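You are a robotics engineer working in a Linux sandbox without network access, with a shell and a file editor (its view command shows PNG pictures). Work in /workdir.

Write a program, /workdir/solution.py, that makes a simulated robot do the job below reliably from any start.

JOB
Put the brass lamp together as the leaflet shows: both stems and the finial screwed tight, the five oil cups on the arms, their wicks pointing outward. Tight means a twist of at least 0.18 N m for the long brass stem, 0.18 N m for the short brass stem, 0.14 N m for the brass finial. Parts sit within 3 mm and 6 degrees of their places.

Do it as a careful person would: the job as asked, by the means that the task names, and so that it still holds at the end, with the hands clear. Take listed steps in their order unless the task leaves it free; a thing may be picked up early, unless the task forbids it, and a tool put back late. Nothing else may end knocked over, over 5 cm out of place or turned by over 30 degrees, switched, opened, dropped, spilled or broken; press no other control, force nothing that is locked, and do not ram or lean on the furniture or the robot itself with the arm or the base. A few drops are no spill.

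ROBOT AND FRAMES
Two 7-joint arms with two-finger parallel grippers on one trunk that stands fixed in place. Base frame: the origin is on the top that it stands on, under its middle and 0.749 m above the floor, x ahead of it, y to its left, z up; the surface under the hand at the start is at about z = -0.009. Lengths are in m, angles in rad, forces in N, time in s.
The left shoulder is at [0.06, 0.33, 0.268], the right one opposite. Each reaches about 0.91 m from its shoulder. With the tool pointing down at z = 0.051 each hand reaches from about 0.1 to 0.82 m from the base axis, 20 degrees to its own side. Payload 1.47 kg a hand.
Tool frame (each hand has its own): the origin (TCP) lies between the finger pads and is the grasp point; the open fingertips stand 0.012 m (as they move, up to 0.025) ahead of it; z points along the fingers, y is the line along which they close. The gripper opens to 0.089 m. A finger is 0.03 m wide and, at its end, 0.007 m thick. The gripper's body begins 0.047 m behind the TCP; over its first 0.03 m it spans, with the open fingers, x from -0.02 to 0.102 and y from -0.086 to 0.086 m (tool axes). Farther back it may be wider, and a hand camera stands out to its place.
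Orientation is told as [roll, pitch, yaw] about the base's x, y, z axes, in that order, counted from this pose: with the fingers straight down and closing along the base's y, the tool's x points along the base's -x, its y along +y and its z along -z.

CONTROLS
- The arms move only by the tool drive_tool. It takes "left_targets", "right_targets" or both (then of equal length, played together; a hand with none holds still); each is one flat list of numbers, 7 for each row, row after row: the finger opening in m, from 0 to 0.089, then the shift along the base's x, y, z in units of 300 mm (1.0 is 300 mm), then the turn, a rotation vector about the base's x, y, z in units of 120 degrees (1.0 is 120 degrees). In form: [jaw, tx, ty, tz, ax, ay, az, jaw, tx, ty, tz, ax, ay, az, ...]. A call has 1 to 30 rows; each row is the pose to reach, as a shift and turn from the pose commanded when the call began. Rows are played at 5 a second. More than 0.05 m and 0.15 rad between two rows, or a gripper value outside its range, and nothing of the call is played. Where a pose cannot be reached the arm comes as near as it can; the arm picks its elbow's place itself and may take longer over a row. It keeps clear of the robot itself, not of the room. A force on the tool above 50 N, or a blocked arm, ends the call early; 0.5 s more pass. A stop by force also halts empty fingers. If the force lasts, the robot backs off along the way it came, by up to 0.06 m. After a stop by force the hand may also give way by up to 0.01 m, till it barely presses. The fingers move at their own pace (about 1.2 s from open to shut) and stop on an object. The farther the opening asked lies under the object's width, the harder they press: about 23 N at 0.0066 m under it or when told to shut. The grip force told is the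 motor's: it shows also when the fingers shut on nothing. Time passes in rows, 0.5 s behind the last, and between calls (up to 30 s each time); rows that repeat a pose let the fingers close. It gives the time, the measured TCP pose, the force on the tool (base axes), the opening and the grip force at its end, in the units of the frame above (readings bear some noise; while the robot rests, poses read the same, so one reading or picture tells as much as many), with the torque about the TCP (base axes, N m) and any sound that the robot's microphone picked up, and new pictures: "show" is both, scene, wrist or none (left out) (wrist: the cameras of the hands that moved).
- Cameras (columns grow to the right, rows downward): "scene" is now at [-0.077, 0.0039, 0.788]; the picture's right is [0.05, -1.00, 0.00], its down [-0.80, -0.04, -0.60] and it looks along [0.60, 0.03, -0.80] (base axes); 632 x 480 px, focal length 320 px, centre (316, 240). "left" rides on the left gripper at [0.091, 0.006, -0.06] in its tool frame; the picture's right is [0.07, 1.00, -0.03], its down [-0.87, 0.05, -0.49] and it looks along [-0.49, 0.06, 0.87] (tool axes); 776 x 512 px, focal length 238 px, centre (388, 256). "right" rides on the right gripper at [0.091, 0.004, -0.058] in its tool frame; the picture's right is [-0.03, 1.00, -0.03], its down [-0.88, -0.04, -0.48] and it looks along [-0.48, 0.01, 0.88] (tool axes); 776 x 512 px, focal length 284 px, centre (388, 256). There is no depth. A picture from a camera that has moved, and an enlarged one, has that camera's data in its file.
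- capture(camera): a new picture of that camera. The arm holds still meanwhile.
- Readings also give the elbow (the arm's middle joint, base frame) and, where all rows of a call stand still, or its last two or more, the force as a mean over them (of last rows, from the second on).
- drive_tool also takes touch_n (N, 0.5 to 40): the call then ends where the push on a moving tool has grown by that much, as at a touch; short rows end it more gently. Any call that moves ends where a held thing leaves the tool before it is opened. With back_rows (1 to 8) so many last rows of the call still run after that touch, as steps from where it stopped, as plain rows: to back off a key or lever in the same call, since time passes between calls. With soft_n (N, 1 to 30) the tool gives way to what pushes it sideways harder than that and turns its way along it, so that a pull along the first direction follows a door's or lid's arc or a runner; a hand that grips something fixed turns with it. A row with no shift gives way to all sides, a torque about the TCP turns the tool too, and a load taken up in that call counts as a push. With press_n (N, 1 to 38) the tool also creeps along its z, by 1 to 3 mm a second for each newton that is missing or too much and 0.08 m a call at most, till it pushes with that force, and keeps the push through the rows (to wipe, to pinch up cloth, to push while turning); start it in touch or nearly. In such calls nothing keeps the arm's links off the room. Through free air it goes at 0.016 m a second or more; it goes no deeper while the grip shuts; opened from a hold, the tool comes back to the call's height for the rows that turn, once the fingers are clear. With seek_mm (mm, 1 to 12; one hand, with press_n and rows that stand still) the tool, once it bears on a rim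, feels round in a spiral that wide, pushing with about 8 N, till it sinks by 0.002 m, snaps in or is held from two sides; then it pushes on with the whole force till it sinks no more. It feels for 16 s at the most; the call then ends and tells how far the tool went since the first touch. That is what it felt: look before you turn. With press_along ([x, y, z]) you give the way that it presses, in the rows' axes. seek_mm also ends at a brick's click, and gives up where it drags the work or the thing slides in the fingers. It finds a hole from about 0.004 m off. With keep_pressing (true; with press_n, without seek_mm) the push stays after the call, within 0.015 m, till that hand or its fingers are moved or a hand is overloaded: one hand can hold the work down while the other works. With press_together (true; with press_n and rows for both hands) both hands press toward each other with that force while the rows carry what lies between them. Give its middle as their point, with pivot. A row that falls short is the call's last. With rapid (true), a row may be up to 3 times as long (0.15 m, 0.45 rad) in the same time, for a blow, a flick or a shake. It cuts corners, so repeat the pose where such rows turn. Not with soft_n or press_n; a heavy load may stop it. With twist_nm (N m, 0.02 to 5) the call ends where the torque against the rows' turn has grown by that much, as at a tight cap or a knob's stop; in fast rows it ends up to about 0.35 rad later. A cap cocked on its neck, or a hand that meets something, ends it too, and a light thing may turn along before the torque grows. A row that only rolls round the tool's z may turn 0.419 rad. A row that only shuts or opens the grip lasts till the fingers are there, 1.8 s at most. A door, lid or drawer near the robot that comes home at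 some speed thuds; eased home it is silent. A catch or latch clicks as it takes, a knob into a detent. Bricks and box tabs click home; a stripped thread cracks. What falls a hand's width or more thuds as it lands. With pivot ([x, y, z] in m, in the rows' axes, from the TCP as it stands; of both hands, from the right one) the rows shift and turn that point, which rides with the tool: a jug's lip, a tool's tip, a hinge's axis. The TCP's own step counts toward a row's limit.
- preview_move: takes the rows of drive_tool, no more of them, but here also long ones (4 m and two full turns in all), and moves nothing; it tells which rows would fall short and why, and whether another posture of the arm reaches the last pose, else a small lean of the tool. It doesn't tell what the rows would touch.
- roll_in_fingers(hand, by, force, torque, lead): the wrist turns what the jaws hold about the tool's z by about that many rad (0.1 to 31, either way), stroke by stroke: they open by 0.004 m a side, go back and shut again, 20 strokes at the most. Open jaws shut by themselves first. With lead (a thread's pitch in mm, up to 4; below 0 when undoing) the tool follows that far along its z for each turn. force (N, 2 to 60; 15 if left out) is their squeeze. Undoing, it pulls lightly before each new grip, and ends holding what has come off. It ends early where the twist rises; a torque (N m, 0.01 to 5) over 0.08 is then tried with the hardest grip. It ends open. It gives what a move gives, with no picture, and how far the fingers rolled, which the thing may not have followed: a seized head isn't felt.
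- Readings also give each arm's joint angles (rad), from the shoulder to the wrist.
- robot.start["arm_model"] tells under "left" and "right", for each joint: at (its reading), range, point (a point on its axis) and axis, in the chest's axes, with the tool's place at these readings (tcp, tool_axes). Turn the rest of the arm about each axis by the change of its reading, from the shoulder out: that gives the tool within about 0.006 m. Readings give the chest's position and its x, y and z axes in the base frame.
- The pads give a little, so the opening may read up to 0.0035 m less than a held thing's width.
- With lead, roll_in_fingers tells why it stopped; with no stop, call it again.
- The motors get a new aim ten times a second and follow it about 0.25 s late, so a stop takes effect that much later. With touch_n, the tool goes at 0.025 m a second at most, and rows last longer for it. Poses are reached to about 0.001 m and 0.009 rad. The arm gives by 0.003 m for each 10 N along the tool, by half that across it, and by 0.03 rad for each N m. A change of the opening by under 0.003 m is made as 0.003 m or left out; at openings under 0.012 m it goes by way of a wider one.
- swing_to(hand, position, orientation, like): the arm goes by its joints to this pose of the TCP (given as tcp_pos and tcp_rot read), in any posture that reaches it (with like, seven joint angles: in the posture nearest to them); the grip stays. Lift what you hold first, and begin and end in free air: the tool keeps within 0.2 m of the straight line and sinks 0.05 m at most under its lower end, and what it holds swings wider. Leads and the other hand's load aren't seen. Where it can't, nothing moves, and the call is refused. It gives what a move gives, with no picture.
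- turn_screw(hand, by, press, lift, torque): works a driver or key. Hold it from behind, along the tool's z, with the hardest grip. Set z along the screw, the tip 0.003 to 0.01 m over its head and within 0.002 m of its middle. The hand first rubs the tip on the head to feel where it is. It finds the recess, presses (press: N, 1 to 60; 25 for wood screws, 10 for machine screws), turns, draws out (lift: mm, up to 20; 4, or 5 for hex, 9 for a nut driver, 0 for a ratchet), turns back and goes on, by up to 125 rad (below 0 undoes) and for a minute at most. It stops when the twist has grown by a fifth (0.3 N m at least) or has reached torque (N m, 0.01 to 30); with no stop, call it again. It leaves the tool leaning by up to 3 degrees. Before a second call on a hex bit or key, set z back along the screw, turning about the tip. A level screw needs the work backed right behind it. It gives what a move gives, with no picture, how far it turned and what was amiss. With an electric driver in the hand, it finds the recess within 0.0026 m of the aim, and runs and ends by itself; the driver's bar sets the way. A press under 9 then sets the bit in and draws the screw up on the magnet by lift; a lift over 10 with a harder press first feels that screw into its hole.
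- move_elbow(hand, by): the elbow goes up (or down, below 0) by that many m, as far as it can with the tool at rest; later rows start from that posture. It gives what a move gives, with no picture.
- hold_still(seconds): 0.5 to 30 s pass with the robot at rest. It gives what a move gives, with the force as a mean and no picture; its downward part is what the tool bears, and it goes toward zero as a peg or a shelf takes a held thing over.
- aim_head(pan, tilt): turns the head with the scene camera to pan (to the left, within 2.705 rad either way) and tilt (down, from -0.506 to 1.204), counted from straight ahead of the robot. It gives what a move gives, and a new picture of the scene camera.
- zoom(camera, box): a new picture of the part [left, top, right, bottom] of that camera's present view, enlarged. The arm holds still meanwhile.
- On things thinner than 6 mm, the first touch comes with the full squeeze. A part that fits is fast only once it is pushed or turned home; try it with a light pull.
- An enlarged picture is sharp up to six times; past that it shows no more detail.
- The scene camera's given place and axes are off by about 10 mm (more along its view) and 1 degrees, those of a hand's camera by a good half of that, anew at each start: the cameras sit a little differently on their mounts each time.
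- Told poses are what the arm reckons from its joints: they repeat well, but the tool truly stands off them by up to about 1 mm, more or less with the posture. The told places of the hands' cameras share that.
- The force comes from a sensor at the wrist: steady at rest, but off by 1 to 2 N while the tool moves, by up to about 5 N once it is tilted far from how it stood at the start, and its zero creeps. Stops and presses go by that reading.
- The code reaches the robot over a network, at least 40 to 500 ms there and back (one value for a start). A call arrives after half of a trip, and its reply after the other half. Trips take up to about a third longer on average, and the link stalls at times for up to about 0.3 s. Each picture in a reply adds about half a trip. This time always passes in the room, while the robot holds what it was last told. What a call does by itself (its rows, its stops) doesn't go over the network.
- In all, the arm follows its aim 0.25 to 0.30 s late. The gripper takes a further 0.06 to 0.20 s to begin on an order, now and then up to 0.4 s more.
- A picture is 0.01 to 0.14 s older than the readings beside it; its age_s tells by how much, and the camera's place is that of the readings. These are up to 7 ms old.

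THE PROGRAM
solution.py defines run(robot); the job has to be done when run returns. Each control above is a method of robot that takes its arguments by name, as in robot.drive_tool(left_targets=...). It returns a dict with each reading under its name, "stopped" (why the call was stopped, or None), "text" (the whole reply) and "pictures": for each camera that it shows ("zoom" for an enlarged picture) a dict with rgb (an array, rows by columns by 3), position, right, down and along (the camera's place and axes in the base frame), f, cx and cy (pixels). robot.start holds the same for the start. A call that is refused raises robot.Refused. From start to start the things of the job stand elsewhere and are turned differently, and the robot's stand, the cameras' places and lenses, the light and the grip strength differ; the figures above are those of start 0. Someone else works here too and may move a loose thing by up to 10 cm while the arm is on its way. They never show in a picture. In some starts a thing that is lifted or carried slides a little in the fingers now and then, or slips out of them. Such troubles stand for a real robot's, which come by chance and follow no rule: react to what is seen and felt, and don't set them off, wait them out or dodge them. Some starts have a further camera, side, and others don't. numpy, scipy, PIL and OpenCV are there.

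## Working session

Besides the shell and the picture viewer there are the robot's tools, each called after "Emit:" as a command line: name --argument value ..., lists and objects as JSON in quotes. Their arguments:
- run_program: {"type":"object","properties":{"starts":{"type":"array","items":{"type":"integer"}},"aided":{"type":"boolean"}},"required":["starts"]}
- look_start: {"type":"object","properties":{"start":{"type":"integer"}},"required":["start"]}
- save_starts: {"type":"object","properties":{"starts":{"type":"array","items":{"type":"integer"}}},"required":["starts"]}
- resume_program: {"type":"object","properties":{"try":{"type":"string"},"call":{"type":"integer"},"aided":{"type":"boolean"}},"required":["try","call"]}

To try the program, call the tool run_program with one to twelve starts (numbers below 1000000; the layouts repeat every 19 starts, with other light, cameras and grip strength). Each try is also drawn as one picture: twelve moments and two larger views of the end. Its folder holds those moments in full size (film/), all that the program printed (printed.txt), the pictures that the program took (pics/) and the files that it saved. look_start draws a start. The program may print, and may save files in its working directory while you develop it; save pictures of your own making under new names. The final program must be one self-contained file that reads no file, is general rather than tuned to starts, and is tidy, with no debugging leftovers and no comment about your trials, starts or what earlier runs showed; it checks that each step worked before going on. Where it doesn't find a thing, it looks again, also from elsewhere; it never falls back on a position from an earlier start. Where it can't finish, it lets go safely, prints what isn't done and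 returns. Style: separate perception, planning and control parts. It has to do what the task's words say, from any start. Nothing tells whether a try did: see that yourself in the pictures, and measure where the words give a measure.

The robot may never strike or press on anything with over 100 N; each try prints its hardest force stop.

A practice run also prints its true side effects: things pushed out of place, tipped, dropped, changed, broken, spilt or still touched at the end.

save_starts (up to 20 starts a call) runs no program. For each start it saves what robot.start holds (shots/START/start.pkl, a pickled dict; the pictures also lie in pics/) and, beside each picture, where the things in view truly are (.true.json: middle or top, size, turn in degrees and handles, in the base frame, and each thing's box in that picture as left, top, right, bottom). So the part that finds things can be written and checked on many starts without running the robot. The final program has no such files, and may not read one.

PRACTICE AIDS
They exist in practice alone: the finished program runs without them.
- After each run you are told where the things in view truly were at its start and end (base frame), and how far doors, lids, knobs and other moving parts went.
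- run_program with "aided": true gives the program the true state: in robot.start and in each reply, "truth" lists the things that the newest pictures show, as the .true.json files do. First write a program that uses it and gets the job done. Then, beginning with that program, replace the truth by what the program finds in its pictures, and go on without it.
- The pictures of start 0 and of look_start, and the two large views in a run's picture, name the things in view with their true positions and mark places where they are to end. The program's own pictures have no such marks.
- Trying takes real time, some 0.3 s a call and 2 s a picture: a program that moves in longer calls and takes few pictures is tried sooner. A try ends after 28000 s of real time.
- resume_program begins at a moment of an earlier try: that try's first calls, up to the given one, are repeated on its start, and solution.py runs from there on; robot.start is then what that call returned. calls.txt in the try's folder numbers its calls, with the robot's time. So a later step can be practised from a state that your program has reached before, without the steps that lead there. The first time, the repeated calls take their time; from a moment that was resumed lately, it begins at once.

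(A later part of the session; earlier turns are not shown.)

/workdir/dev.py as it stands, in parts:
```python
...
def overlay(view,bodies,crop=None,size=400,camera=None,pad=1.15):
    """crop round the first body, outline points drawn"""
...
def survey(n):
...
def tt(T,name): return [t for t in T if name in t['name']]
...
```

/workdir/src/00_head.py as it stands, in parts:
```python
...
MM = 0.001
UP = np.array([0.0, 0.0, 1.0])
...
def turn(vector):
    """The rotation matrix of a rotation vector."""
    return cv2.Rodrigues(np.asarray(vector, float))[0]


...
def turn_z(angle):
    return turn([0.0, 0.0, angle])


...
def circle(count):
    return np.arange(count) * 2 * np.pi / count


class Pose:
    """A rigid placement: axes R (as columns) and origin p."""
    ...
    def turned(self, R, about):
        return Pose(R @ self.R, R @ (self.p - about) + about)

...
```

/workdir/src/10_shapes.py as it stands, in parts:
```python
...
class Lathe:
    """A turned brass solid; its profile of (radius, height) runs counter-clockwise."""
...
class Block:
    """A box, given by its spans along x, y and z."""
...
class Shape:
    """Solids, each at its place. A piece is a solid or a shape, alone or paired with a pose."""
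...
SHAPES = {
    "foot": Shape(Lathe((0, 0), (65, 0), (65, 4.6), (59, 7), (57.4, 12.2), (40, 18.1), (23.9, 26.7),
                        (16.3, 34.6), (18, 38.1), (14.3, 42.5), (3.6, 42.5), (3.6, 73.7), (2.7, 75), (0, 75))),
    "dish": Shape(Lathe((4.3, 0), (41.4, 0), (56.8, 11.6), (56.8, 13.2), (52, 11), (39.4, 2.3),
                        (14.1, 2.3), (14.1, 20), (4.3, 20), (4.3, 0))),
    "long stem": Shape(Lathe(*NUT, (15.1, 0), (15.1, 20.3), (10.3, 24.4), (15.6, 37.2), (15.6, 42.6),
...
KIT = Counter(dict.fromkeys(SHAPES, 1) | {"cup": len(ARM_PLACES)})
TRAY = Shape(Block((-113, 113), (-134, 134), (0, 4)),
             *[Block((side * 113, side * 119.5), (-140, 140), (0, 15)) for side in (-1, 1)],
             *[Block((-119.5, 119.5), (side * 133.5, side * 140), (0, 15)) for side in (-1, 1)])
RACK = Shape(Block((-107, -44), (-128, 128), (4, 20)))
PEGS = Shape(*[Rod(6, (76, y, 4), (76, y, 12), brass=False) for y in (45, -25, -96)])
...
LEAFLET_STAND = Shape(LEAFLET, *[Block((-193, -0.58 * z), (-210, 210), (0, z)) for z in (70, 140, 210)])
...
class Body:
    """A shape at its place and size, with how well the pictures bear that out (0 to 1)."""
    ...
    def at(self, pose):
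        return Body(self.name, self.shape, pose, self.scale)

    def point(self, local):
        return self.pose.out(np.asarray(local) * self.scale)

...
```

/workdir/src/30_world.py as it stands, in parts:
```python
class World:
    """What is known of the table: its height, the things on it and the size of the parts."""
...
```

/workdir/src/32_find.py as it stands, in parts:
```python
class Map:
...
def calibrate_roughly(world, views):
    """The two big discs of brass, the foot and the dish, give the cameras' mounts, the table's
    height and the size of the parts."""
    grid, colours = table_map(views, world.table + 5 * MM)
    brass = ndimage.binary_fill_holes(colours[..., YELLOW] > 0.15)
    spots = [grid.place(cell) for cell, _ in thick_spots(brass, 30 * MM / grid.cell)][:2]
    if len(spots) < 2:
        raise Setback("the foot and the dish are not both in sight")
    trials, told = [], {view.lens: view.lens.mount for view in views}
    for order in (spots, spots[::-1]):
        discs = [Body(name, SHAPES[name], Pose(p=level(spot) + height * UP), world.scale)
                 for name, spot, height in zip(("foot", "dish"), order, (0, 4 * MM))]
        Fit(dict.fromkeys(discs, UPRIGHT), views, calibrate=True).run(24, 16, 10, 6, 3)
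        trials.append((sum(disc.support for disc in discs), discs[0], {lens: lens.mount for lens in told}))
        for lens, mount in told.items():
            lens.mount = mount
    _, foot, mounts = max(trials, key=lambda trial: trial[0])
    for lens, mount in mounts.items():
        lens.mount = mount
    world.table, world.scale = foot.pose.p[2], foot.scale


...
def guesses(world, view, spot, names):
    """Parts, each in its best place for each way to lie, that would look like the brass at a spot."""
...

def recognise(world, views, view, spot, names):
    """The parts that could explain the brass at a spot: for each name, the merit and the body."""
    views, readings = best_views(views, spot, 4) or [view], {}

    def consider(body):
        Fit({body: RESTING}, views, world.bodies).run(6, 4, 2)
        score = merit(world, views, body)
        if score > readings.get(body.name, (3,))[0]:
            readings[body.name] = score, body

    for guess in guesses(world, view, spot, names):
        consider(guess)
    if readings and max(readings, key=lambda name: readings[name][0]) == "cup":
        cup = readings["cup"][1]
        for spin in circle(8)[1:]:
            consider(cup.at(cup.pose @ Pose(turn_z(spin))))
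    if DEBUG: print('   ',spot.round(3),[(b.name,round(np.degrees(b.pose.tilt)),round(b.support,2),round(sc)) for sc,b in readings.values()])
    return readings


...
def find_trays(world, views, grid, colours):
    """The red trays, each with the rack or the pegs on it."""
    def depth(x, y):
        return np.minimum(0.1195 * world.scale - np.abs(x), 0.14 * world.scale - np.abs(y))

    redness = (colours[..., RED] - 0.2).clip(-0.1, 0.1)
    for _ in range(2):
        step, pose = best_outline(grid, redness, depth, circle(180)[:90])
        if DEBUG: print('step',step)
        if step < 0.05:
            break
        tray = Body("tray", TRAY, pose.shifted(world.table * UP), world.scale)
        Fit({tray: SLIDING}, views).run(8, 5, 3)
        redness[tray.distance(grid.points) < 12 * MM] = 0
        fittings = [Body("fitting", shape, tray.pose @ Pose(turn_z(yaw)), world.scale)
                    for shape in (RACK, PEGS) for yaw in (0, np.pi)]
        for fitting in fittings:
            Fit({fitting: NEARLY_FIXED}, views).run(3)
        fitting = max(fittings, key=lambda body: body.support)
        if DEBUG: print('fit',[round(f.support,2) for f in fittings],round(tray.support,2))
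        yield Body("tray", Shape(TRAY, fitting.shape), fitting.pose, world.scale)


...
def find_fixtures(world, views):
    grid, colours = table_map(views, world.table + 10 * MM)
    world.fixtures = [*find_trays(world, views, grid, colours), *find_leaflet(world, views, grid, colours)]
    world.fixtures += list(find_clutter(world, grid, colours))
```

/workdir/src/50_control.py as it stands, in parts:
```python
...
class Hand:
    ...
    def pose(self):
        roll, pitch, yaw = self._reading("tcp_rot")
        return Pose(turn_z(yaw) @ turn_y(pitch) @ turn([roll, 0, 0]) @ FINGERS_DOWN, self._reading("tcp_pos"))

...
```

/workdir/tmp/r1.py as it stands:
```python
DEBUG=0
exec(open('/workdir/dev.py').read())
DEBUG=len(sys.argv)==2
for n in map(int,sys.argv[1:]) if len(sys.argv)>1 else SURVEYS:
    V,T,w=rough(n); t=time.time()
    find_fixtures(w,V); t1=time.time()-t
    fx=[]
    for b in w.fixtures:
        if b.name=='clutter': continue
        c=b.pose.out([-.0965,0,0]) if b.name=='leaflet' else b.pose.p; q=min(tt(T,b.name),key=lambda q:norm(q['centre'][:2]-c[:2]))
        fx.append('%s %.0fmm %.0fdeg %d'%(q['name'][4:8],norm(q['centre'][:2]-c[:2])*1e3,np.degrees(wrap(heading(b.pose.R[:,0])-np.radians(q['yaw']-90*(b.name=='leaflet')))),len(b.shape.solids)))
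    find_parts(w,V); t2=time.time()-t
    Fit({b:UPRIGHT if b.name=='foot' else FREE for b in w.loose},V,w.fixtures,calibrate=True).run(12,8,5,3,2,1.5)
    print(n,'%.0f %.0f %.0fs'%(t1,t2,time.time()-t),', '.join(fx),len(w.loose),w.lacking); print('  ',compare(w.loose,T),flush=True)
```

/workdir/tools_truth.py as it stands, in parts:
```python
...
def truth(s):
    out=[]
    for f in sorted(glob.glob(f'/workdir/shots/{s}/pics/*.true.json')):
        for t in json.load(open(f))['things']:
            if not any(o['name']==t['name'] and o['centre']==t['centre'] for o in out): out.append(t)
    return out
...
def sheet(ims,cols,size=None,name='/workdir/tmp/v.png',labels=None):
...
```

```bash
cd /workdir && python - <<'E'
p='src/32_find.py'; s=open(p).read()
s=s.replace("discs[0], {lens: lens.mount for lens in told}))","discs, {lens: lens.mount for lens in told}))")
s=s.replace("    _, foot, mounts = max(","    _, world.loose, mounts = max(")
s=s.replace("    world.table, world.scale = foot.pose.p[2], foot.scale","    world.table, world.scale = world.loose[0].pose.p[2], world.loose[0].scale")
s=s.replace('''    for guess in guesses(world, view, spot, names):
        consider(guess)
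''','''    for seed in list(dict.fromkeys([view, *views]))[:3]:
        for guess in guesses(world, seed, spot, names):
            consider(guess)
        if any(body.support > 0.5 for _, body in readings.values()):
            break
''')
open(p,'w').write(s)
E
sed -i 's/V,T,w=rough(n); t=time.time()/V,T=survey(n); w=World(); t=time.time(); calibrate_roughly(w,V)/; s/run(12,8,5,3,2,1.5)/run(5,3,2,1.5)/' tmp/r1.py
cat >> tmp/r1.py <<'E'
    pickle.dump(dump_world(w),open('/workdir/tmp/world%d.pkl'%n,'wb'))
E
cat >> dev.py <<'E'
def dump_world(w):
    def kind(b): return len(b.shape.solids) if b.name=='tray' else b.shape.solids[0][0].profile/MM if b.name=='clutter' else None
    return w.table,w.scale,[[(b.name,kind(b),b.pose.R,b.pose.p,b.scale) for b in L] for L in (w.fixtures,w.loose,w.lamp)]
def load_world(d):
    if isinstance(d,int): d=pickle.load(open('/workdir/tmp/world%d.pkl'%d,'rb'))
    def shape(n,k): return Shape(TRAY,RACK if k==6 else PEGS) if n=='tray' else Shape(Lathe(*k)) if n=='clutter' else LEAFLET_STAND if n=='leaflet' else SHAPES[n]
    w=World(); w.table,w.scale=d[:2]
    w.fixtures,w.loose,w.lamp=[[Body(n,shape(n,k),Pose(R,p),s) for n,k,R,p,s in L] for L in d[2]]
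    return w
E
export OMP_NUM_THREADS=1 OPENBLAS_NUM_THREADS=1; (python tmp/r1.py 0 13 21 22 26 > tmp/o1 2>&1 &  python tmp/r1.py 27 29 30 31 35 > tmp/o2 2>&1; wait); cat tmp/o1 tmp/o2
```

```text
0 4 23 26s stem 1mm -0deg 8, cup  1mm -0deg 6, s la 3mm 0deg 4 12 Counter()
   foo 0.5/0 dis 1.1/1 lon 0.3/-1 fin 0.7/-0 sho 1.0/0 cup 0.7/0 col 1.2/0 cup 1.3/1 cup 0.5/2 cup 0.7/1 cup 1.1/0 whe 1.6/0
13 3 27 29s stem 1mm -0deg 8, cup  2mm 0deg 6, s la 3mm 0deg 4 12 Counter()
   foo 0.9/0 dis 1.7/0 lon 0.9/0 sho 0.4/0 col 1.1/0 fin 0.9/0 cup 0.7/0 cup 0.9/0 cup 0.8/0 cup 0.9/0 whe 2.2/0 cup 0.5/-2
21 3 40 42s stem 1mm 0deg 8, cup  1mm -0deg 6, s la 3mm -0deg 4 12 Counter()
   foo 0.5/0 dis 2.2/1 col 1.3/3 whe 0.8/180 !![-0.4 -0.4 -0.5] lon 1.6/0 sho 1.2/0 cup 0.8/1 cup 1.3/1 cup 1.4/2 cup 1.6/2 fin 0.9/-1 cup 1.1/1
22 3 32 35s stem 1mm -0deg 8, cup  1mm -0deg 6, s la 4mm 0deg 4 12 Counter()
   foo 0.8/0 dis 0.9/1 col 0.3/1 whe 1.5/0 lon 0.5/-0 sho 0.8/-0 fin 0.3/-1 cup 0.5/2 cup 0.7/-1 cup 0.3/1 cup 0.2/0 cup 0.6/1
26 4 24 27s stem 1mm -1deg 8, cup  6mm -0deg 6, s la 3mm -0deg 4 12 Counter()
   foo 0.5/0 dis 0.7/0 cup 0.7/1 cup 0.4/0 whe 0.5/0 fin 0.9/0 col 0.7/1 cup 0.1/0 lon 0.7/0 cup 0.4/0 sho 0.9/0 cup 1.2/0
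27 3 27 29s stem 1mm 0deg 8, cup  1mm 0deg 6, s la 3mm 0deg 4 12 Counter()
   foo 0.9/0 dis 0.3/0 col 0.9/1 lon 0.8/0 sho 1.2/-1 fin 1.4/0 cup 0.7/1 cup 0.7/2 cup 0.2/1 whe 0.6/0 cup 0.8/1 cup 1.6/5 !![ 1.2 -1.1  0.1]
29 3 26 29s stem 1mm -0deg 8, cup  0mm 0deg 6, s la 4mm 0deg 4 12 Counter()
   foo 0.7/0 dis 1.1/1 cup 0.9/0 lon 0.8/-0 fin 0.7/-1 whe 0.8/0 cup 0.9/0 col 1.1/2 cup 0.5/0 cup 0.9/0 sho 0.6/0 cup 0.3/1
30 3 33 35s stem 1mm 0deg 8, cup  0mm 0deg 6, s la 4mm 0deg 4 12 Counter()
   foo 1.2/0 dis 1.9/0 col 1.6/1 sho 1.7/-1 lon 1.0/-0 fin 1.5/0 cup 1.1/1 cup 0.8/0 whe 1.1/-1 cup 0.9/1 cup 1.2/0 cup 0.6/-0
31 3 31 34s stem 1mm 0deg 8, cup  0mm 0deg 6, s la 1mm 0deg 4 12 Counter()
   foo 0.6/0 dis 1.5/1 col 0.8/1 whe 1.4/0 fin 0.4/-0 cup 1.0/0 cup 0.9/1 cup 1.2/0 sho 0.9/0 cup 1.0/1 cup 0.9/1 lon 0.3/0
35 4 32 35s cup  1mm -0deg 6, stem 1mm 0deg 8, s la 4mm -0deg 4 12 Counter()
   foo 1.7/0 dis 0.7/1 col 0.7/1 lon 1.4/1 cup 1.6/0 cup 1.4/1 sho 0.8/-0 cup 1.6/1 whe 2.2/0 fin 1.3/-1 cup 0.8/-0 cup 1.0/0
```

```bash
cd /workdir && rm -f tmp/v.png && cat > tmp/r2.py <<'E'
DEBUG=1
exec(open('/workdir/dev.py').read())
V,T=survey(26); w=World(); calibrate_roughly(w,V); find_fixtures(w,V)
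b=w.fixtures[1]; print(b.pose.p,tt(T,'cup tray'))
sheet([overlay(V[i],[b],size=600,pad=.95) for i in (6,11)],2)
E
python tmp/r2.py
```

```text
step 0.12692286
fit [0.05, 0.18, 0.59, 0.04] 0.45
step 0.1011324
fit [0.38, 0.1, 0.0, 0.04] 0.36
leaflet 0.153749 0.4785225375500909
[ 0.5318  0.2971 -0.008 ] [{'name': 'red cup tray', 'centre': [0.531, 0.303, 0.002], 'size': [0.225, 0.262, 0.019], 'yaw': 96.0, 'tilt': 0, 'foot_top_z': [-0.007, 0.011]}]
```

View /workdir/tmp/v.png

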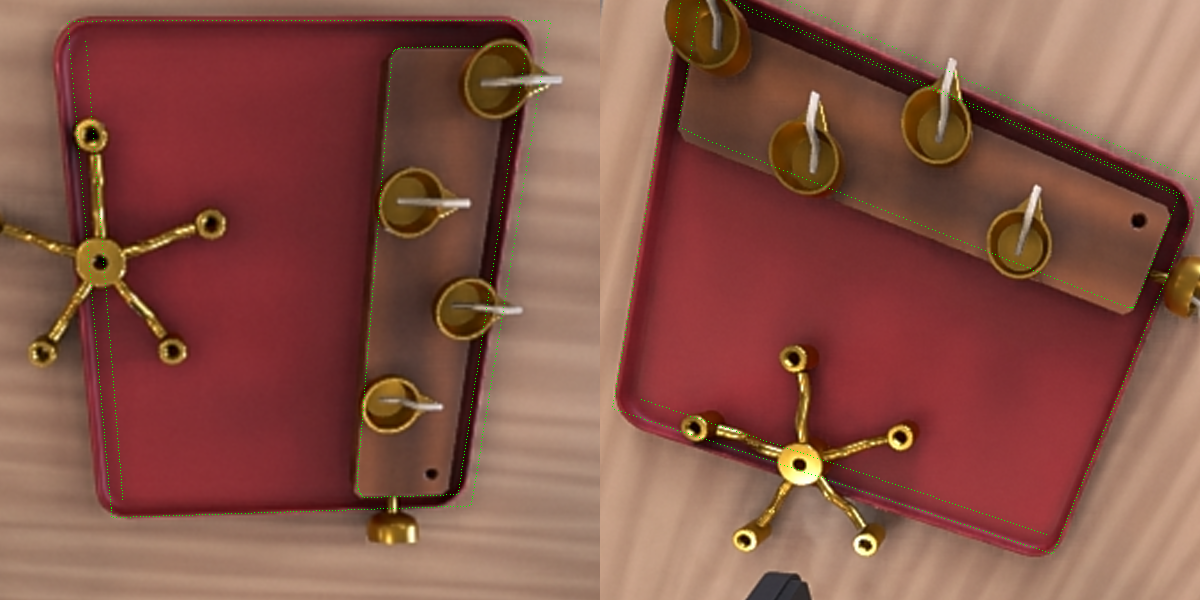

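```bash
cd /workdir && python - <<'E'
from tools_truth import *
for s in range(0,19,2):
    T=truth(s); f=[t for t in T if 'foot' in t['name']]
    if f: k=f[0]['size'][0]/.13; print(s,round(k,3),[(t['name'][4:8],(np.array(t['size'])/k*1e3).round(1).tolist()) for t in T if 'tray' in t['name']])
E
```

```text
0 0.931 [('cup ', [243.9, 284.7, 20.4]), ('stem', [243.9, 284.7, 15.0])]
2 0.954 [('cup ', [244.3, 285.2, 19.9]), ('stem', [244.3, 285.2, 15.7])]
4 1.0 [('cup ', [243.0, 284.0, 20.0]), ('stem', [243.0, 284.0, 15.0])]
6 1.015 [('cup ', [244.2, 284.6, 20.7]), ('stem', [244.2, 284.6, 14.8])]
8 0.992 [('cup ', [243.9, 284.2, 20.2]), ('stem', [243.9, 284.2, 15.1])]
10 1.015 [('cup ', [244.2, 284.6, 20.7]), ('stem', [244.2, 284.6, 14.8])]
12 1.0 [('cup ', [244.0, 284.0, 20.0]), ('stem', [244.0, 284.0, 15.0])]
14 1.015 [('cup ', [244.2, 284.6, 20.7]), ('stem', [244.2, 284.6, 14.8])]
16 1.015 [('cup ', [244.2, 284.6, 20.7]), ('stem', [244.2, 284.6, 14.8])]
18 1.015 [('cup ', [244.2, 284.6, 20.7]), ('stem', [244.2, 284.6, 14.8])]
```

```bash
cd /workdir && python - <<'E'
p='src/10_shapes.py'; s=open(p).read()
a=s.index('TRAY = Shape('); b=s.index('RACK = ')
s=s[:a]+'''TRAY_HULL = Shape(Block((-120, 120), (-140, 140), (4, 15)))
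TRAY = Shape(Block((-114, 114), (-134, 134), (0, 4)),
             *[Block((side * 114, side * 122), (-142, 142), (0, 15)) for side in (-1, 1)],
             *[Block((-122, 122), (side * 134, side * 142), (0, 15)) for side in (-1, 1)])
'''+s[b:]
open(p,'w').write(s)
p='src/32_find.py'; s=open(p).read()
s=s.replace('Body("tray", TRAY, pose.shifted','Body("tray", TRAY_HULL, pose.shifted').replace("0.1195 * world","0.12 * world")
s=s.replace('''    if readings and max(readings, key=lambda name: readings[name][0]) == "cup":
        cup = readings["cup"][1]
        for spin in circle(8)[1:]:
            consider(cup.at(cup.pose @ Pose(turn_z(spin))))
''','''    for guess in lookalikes(max(readings.values(), key=lambda reading: reading[0])[1]) if readings else ():
        consider(guess)
''')
s=s.replace('''def recognise(world''','''def lookalikes(body):
    """The body turned about its middle in the ways that a fit can mistake for each other."""
    turns = [turn([np.pi, 0, 0])] + [turn_z(spin) for spin in circle(8)[1:] if body.name == "cup"]
    middle = body.point(body.shape.centre * UP)
    return [body.at(body.pose.turned(body.pose.R @ R @ body.pose.R.T, middle)) for R in turns]


def recognise(world''')
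open(p,'w').write(s)
E
export OMP_NUM_THREADS=1 OPENBLAS_NUM_THREADS=1; (python tmp/r1.py 0 13 21 22 26 > tmp/o1 2>&1 &  python tmp/r1.py 27 29 30 31 35 > tmp/o2 2>&1; wait); cat tmp/o1 tmp/o2; cat exp/base.py | head -120; cat exp/e6.py
```

```text
0 3 26 29s stem 1mm -0deg 8, cup  1mm -0deg 6, s la 3mm 0deg 4 12 Counter()
   foo 0.5/0 dis 1.1/1 lon 0.3/-1 fin 0.7/-0 sho 1.0/0 cup 0.7/0 col 1.2/0 cup 1.3/0 cup 0.5/2 cup 0.7/1 cup 1.1/1 whe 1.6/0
13 3 28 31s stem 0mm -0deg 8, cup  2mm 0deg 6, s la 3mm 0deg 4 12 Counter()
   foo 0.9/0 dis 1.7/0 lon 0.9/0 sho 0.4/0 col 1.1/0 fin 0.9/0 cup 0.7/0 cup 0.9/0 cup 0.8/0 cup 0.9/0 whe 2.2/0 cup 0.5/-2
21 3 42 45s stem 1mm 0deg 8, cup  1mm -0deg 6, s la 3mm -0deg 4 12 Counter()
   foo 0.4/0 dis 2.2/1 col 1.3/3 whe 0.7/0 lon 1.6/0 sho 1.2/0 cup 0.9/1 cup 1.3/1 cup 1.4/2 cup 1.7/2 fin 0.9/-1 cup 1.2/1
22 4 32 35s stem 1mm -0deg 8, cup  0mm -0deg 6, s la 4mm 0deg 4 12 Counter()
   foo 0.8/0 dis 0.9/1 col 0.3/1 whe 1.5/0 lon 0.5/0 sho 0.8/-0 fin 0.3/-1 cup 0.5/2 cup 0.7/-1 cup 0.3/1 cup 0.2/0 cup 0.6/1
26 3 24 27s stem 1mm -1deg 8, cup  0mm -0deg 6, s la 3mm -0deg 4 12 Counter()
   foo 0.5/0 dis 0.7/0 cup 0.7/1 cup 0.4/0 whe 0.5/0 fin 0.9/0 col 0.7/1 cup 0.1/0 lon 0.7/0 cup 0.4/0 sho 0.9/0 cup 1.2/1
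27 3 30 33s stem 1mm 0deg 8, cup  0mm 0deg 6, s la 3mm 0deg 4 12 Counter()
   foo 0.9/0 dis 0.3/0 col 0.9/1 lon 0.8/0 sho 1.2/-1 fin 1.4/0 cup 0.7/1 cup 0.7/2 cup 0.2/1 whe 0.6/0 cup 0.8/1 cup 1.7/5 !![ 1.2 -1.1  0.1]
29 3 28 31s stem 1mm -0deg 8, cup  0mm 0deg 6, s la 4mm 0deg 4 12 Counter()
   foo 0.7/0 dis 1.1/1 cup 0.9/0 lon 0.8/-0 fin 0.7/-1 whe 0.8/0 cup 0.9/0 col 1.1/2 cup 0.5/0 cup 0.9/0 sho 0.6/0 cup 0.3/1
30 3 35 37s stem 0mm 0deg 8, cup  0mm 0deg 6, s la 4mm 0deg 4 12 Counter()
   foo 1.2/0 dis 1.9/0 col 1.6/1 sho 1.7/-1 lon 1.0/-0 fin 1.5/0 cup 1.1/1 cup 0.8/0 whe 1.1/-1 cup 0.9/1 cup 1.2/0 cup 0.6/0
31 3 32 35s stem 1mm 0deg 8, cup  0mm 0deg 6, s la 1mm 0deg 4 12 Counter()
   foo 0.6/0 dis 1.5/1 col 0.8/1 whe 1.4/0 fin 0.4/-0 cup 1.0/0 cup 0.9/1 cup 1.2/0 sho 0.9/0 cup 1.0/1 cup 0.9/1 lon 0.3/0
35 3 32 34s cup  1mm -0deg 6, stem 1mm 0deg 8, s la 4mm -0deg 4 12 Counter()
   foo 1.7/0 dis 0.7/1 col 0.7/1 lon 1.4/1 cup 1.6/0 cup 1.4/1 sho 0.8/-0 cup 1.6/1 whe 2.2/0 fin 1.3/-1 cup 0.8/-0 cup 1.0/0
import numpy as np, pickle, time, cv2
from scipy.spatial.transform import Rotation as Rot
R0=np.diag([-1.,1.,-1.])
def Rz(a): return Rot.from_euler('z',a).as_matrix()
def Ry(a): return Rot.from_euler('y',a).as_matrix()
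def Rx(a): return Rot.from_euler('x',a).as_matrix()
def rpy2R(r): return Rot.from_euler('xyz',r).as_matrix()@R0
def R2rpy(R): return Rot.from_matrix(R@R0.T).as_euler('xyz')
def unit(v): v=np.asarray(v,float); return v/np.linalg.norm(v)
np.set_printoptions(precision=4,suppress=True,linewidth=200)
class Bot:
    def __init__(s,robot):
        s.r=robot; s.last=robot.start
        s.cmd={h:s.pose(h) for h in ('left','right')}
        s.jaw={h:min(0.089,s.last[h+'_finger_gap']) if s.last[h+'_grip_force']<5 else 0.0 for h in ('left','right')}
    def pose(s,h): return np.array(s.last[h+'_tcp_pos']),rpy2R(s.last[h+'_tcp_rot'])
    def call(s,name,**k):
        r=getattr(s.r,name)(**k)
        if 'time' in r and 'left_tcp_pos' in r: s.last=r
        return r
    def sync(s,h): s.cmd[h]=s.pose(h)
    def show(s,h,tag='',*names):
        l=s.last
        extra=[x for x in l['text'].split('\n') if not x.startswith(('left_','right_','chest','time','head')) and 'joints allow' not in x]
        print(tag,'t',l['time'],l[h+'_tcp_pos'],'F',l[h+'_force'],'T',l[h+'_wrist_torque'],'g',l[h+'_finger_gap'],l[h+'_grip_force'],'q7',l[h+'_joint angles'][6],*extra,*[(n,t['centre'],t['yaw'],t['tilt']) for n in names for t in s.truth(n)])
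    def swing(s,h,p,R,like=None):
        k={} if like is None else dict(like=[float(x) for x in like])
        r=s.call('swing_to',hand=h,position=[float(x) for x in p],orientation=R2rpy(R).tolist(),**k)
        s.cmd[h]=(np.array(p,float),R); return r
    def move(s,h,p=None,R=None,jaw=None,step=0.04,astep=0.14,hold=0,n=None,**k):
        p0,Ra=s.cmd[h]
        p=p0 if p is None else np.array(p,float); R=Ra if R is None else R
        if jaw is not None: s.jaw[h]=jaw
        rv=Rot.from_matrix(R@Ra.T).as_rotvec(); d=p-p0
        n=n or max(1,int(np.ceil(max(np.linalg.norm(d)/step,np.linalg.norm(rv)/astep))))
        fr=[i/n for i in range(1,n+1)]+[1]*hold; f0=0
        for i in range(0,len(fr),30):
            rows=[]
            for f in fr[i:i+30]: rows+=[s.jaw[h],*(d*(f-f0)/0.3),*(rv*(f-f0)/np.radians(120))]
            f0=f
            r=s.call('drive_tool',**{h+'_targets':[float(x) for x in rows]},**k)
            if r['stopped'] or 'press_n' in k or 'soft_n' in k: s.sync(h); return r
        s.cmd[h]=(p,R); return r
    def rel(s,h,d,**k): return s.move(h,s.cmd[h][0]+np.array(d),**k)
    def pic(s,h): return s.call('capture',camera=h)['pictures'][h]
    def zoom(s,h,box): return s.call('zoom',camera=h,box=[float(b) for b in box])['pictures']['zoom']
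    def truth(s,name): return [t for t in s.last['truth'] if name in t['name']]
def proj(c,P):
    d=np.asarray(P)-c['position']; z=d@c['along']
    return np.stack([c['cx']+c['f']*(d@c['right'])/z,c['cy']+c['f']*(d@c['down'])/z],-1)
_M={}
def mount(b,h):
    if h not in _M: _M[h]=(b.pic(h),b.pose(h))
    c,(p,R)=_M[h]
    return R.T@(c['position']-p), R.T@np.stack([c['right'],c['down'],c['along']],1), c['f']
def camnow(b,h):
    t,M,f=mount(b,h); p,R=b.pose(h); A=R@M
    return dict(position=p+R@t,right=A[:,0],down=A[:,1],along=A[:,2],f=f,cx=388.,cy=256.)
def zoomat(b,h,P,rad):
    c=camnow(b,h); u,v=proj(c,P); r=c['f']*rad/((np.asarray(P)-c['position'])@c['along'])
    return b.zoom(h,[max(0,u-r),max(0,v-r),min(775,u+r),min(511,v+r)])
class Kin:
    def __init__(s,start,h):
        m=start['arm_model'][h]; s.q0=np.array(m['at']); s.lim=np.array(m['range'])
        C=np.array(start['chest axes']).T; c=np.array(start['chest position'])
        s.pt=np.array(m['point'])@C.T+c; s.ax=np.array(m['axis'])@C.T; s.ax/=np.linalg.norm(s.ax,axis=1)[:,None]
        s.tcp=C@m['tcp']+c; s.R=C@np.array(m['tool_axes']).T
    def fk(s,q):
        Rs=Rot.from_rotvec(s.ax*(np.asarray(q)-s.q0)[:,None]).as_matrix()
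        R=np.eye(3); t=np.zeros(3); P=np.zeros((7,3)); A=np.zeros((7,3))
        for i in range(7):
            P[i]=R@s.pt[i]+t; A[i]=R@s.ax[i]; R=R@Rs[i]; t=P[i]-R@s.pt[i]
        return R@s.tcp+t,R@s.R,P,A
    def ik(s,p,R,q,pull=0.3,it=60):
        q=np.array(q,float)
        for _ in range(it):
            x,Rc,P,A=s.fk(q); e=np.r_[p-x,0.3*Rot.from_matrix(R@Rc.T).as_rotvec()]
            J=np.vstack([np.cross(A,x-P).T,0.3*A.T]); Ji=J.T@np.linalg.inv(J@J.T+1e-4*np.eye(6))
            n=np.zeros(7); n[2]=-pull*q[2]
            d=Ji@e+n-Ji@(J@n); d*=min(1,0.4/max(1e-9,abs(d).max())); q=q+d
            if abs(d).max()<1e-4: break
        return q,np.linalg.norm(e)
    def solve(s,p,R):
        az=np.arctan2(*(p-s.pt[0])[1::-1])*np.sign(s.ax[0][2])
        q,e=s.ik(p,R,[az,0.4,0,1.5,0,1.1,0]); q=(q+np.pi)%(2*np.pi)-np.pi
        return q if e<1e-3 and (q>s.lim[:,0]+.03).all() and (q<s.lim[:,1]-.03).all() else None
def twist(b,h,a,dz=0,jaw=None,astep=.41,**k):
    if jaw is not None: b.jaw[h]=jaw
    p,R=b.cmd[h]; n=int(np.ceil(abs(a)/astep)); rows=[]
    for i in range(1,n+1): rows+=[b.jaw[h],0,0,dz*i/n/.3,*(R[:,2]*a*i/n/np.radians(120))]
    r=b.call('drive_tool',**{h+'_targets':[float(x) for x in rows]},**k)
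    if r['stopped'] or k.get('press_n'): b.sync(h)
    else: b.cmd[h]=(p+[0,0,dz],Rot.from_rotvec(R[:,2]*a).as_matrix()@R)
    return r
run5=run
def run(robot):
    import io,contextlib
    B=[]
    old=Bot.__init__
    def init(s,r): old(s,r); B.append(s)
    Bot.__init__=init
    with contextlib.redirect_stdout(io.StringIO()): run5(robot)
    b=B[0]; h='right'; b.show(h,'begin','long')
    if b.last[h+'_grip_force']<5: return
    def twist(a,dz=0,jaw=None,astep=.41,**k):
        if jaw is not None: b.jaw[h]=jaw
        p,R=b.cmd[h]; n=int(np.ceil(abs(a)/astep)); rows=[]
        for i in range(1,n+1): rows+=[b.jaw[h],0,0,dz*i/n/.3,*(R[:,2]*a*i/n/np.radians(120))]
        r=b.call('drive_tool',right_targets=[float(x) for x in rows],**k); b.sync(h); return r
    for i in range(6):
        b.move(h,jaw=.04); twist(-2.8-b.last[h+'_joint angles'][6]); b.move(h,jaw=.02)
        r=twist(5.6,-.0011,twist_nm=.12); b.show(h,'turn','long','foot')
        if r['stopped']: break
    b.move(h,jaw=.04); twist(-1-b.last[h+'_joint angles'][6]); b.move(h,jaw=.02)
    for i in range(3):
        twist(.1,astep=.05); b.call('hold_still',seconds=.5); b.show(h,'t0','long','foot')
    for i in range(4):
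        b.move(h,press_n=15,hold=4); twist(.06,astep=.03,press_n=15,keep_pressing=True); b.call('hold_still',seconds=.5); b.show(h,'t15','long','foot')
    for i in range(8):
        b.move(h,press_n=30,hold=4); twist(.06,astep=.03,press_n=30,keep_pressing=True); b.show(h,'t30','long','foot')
```

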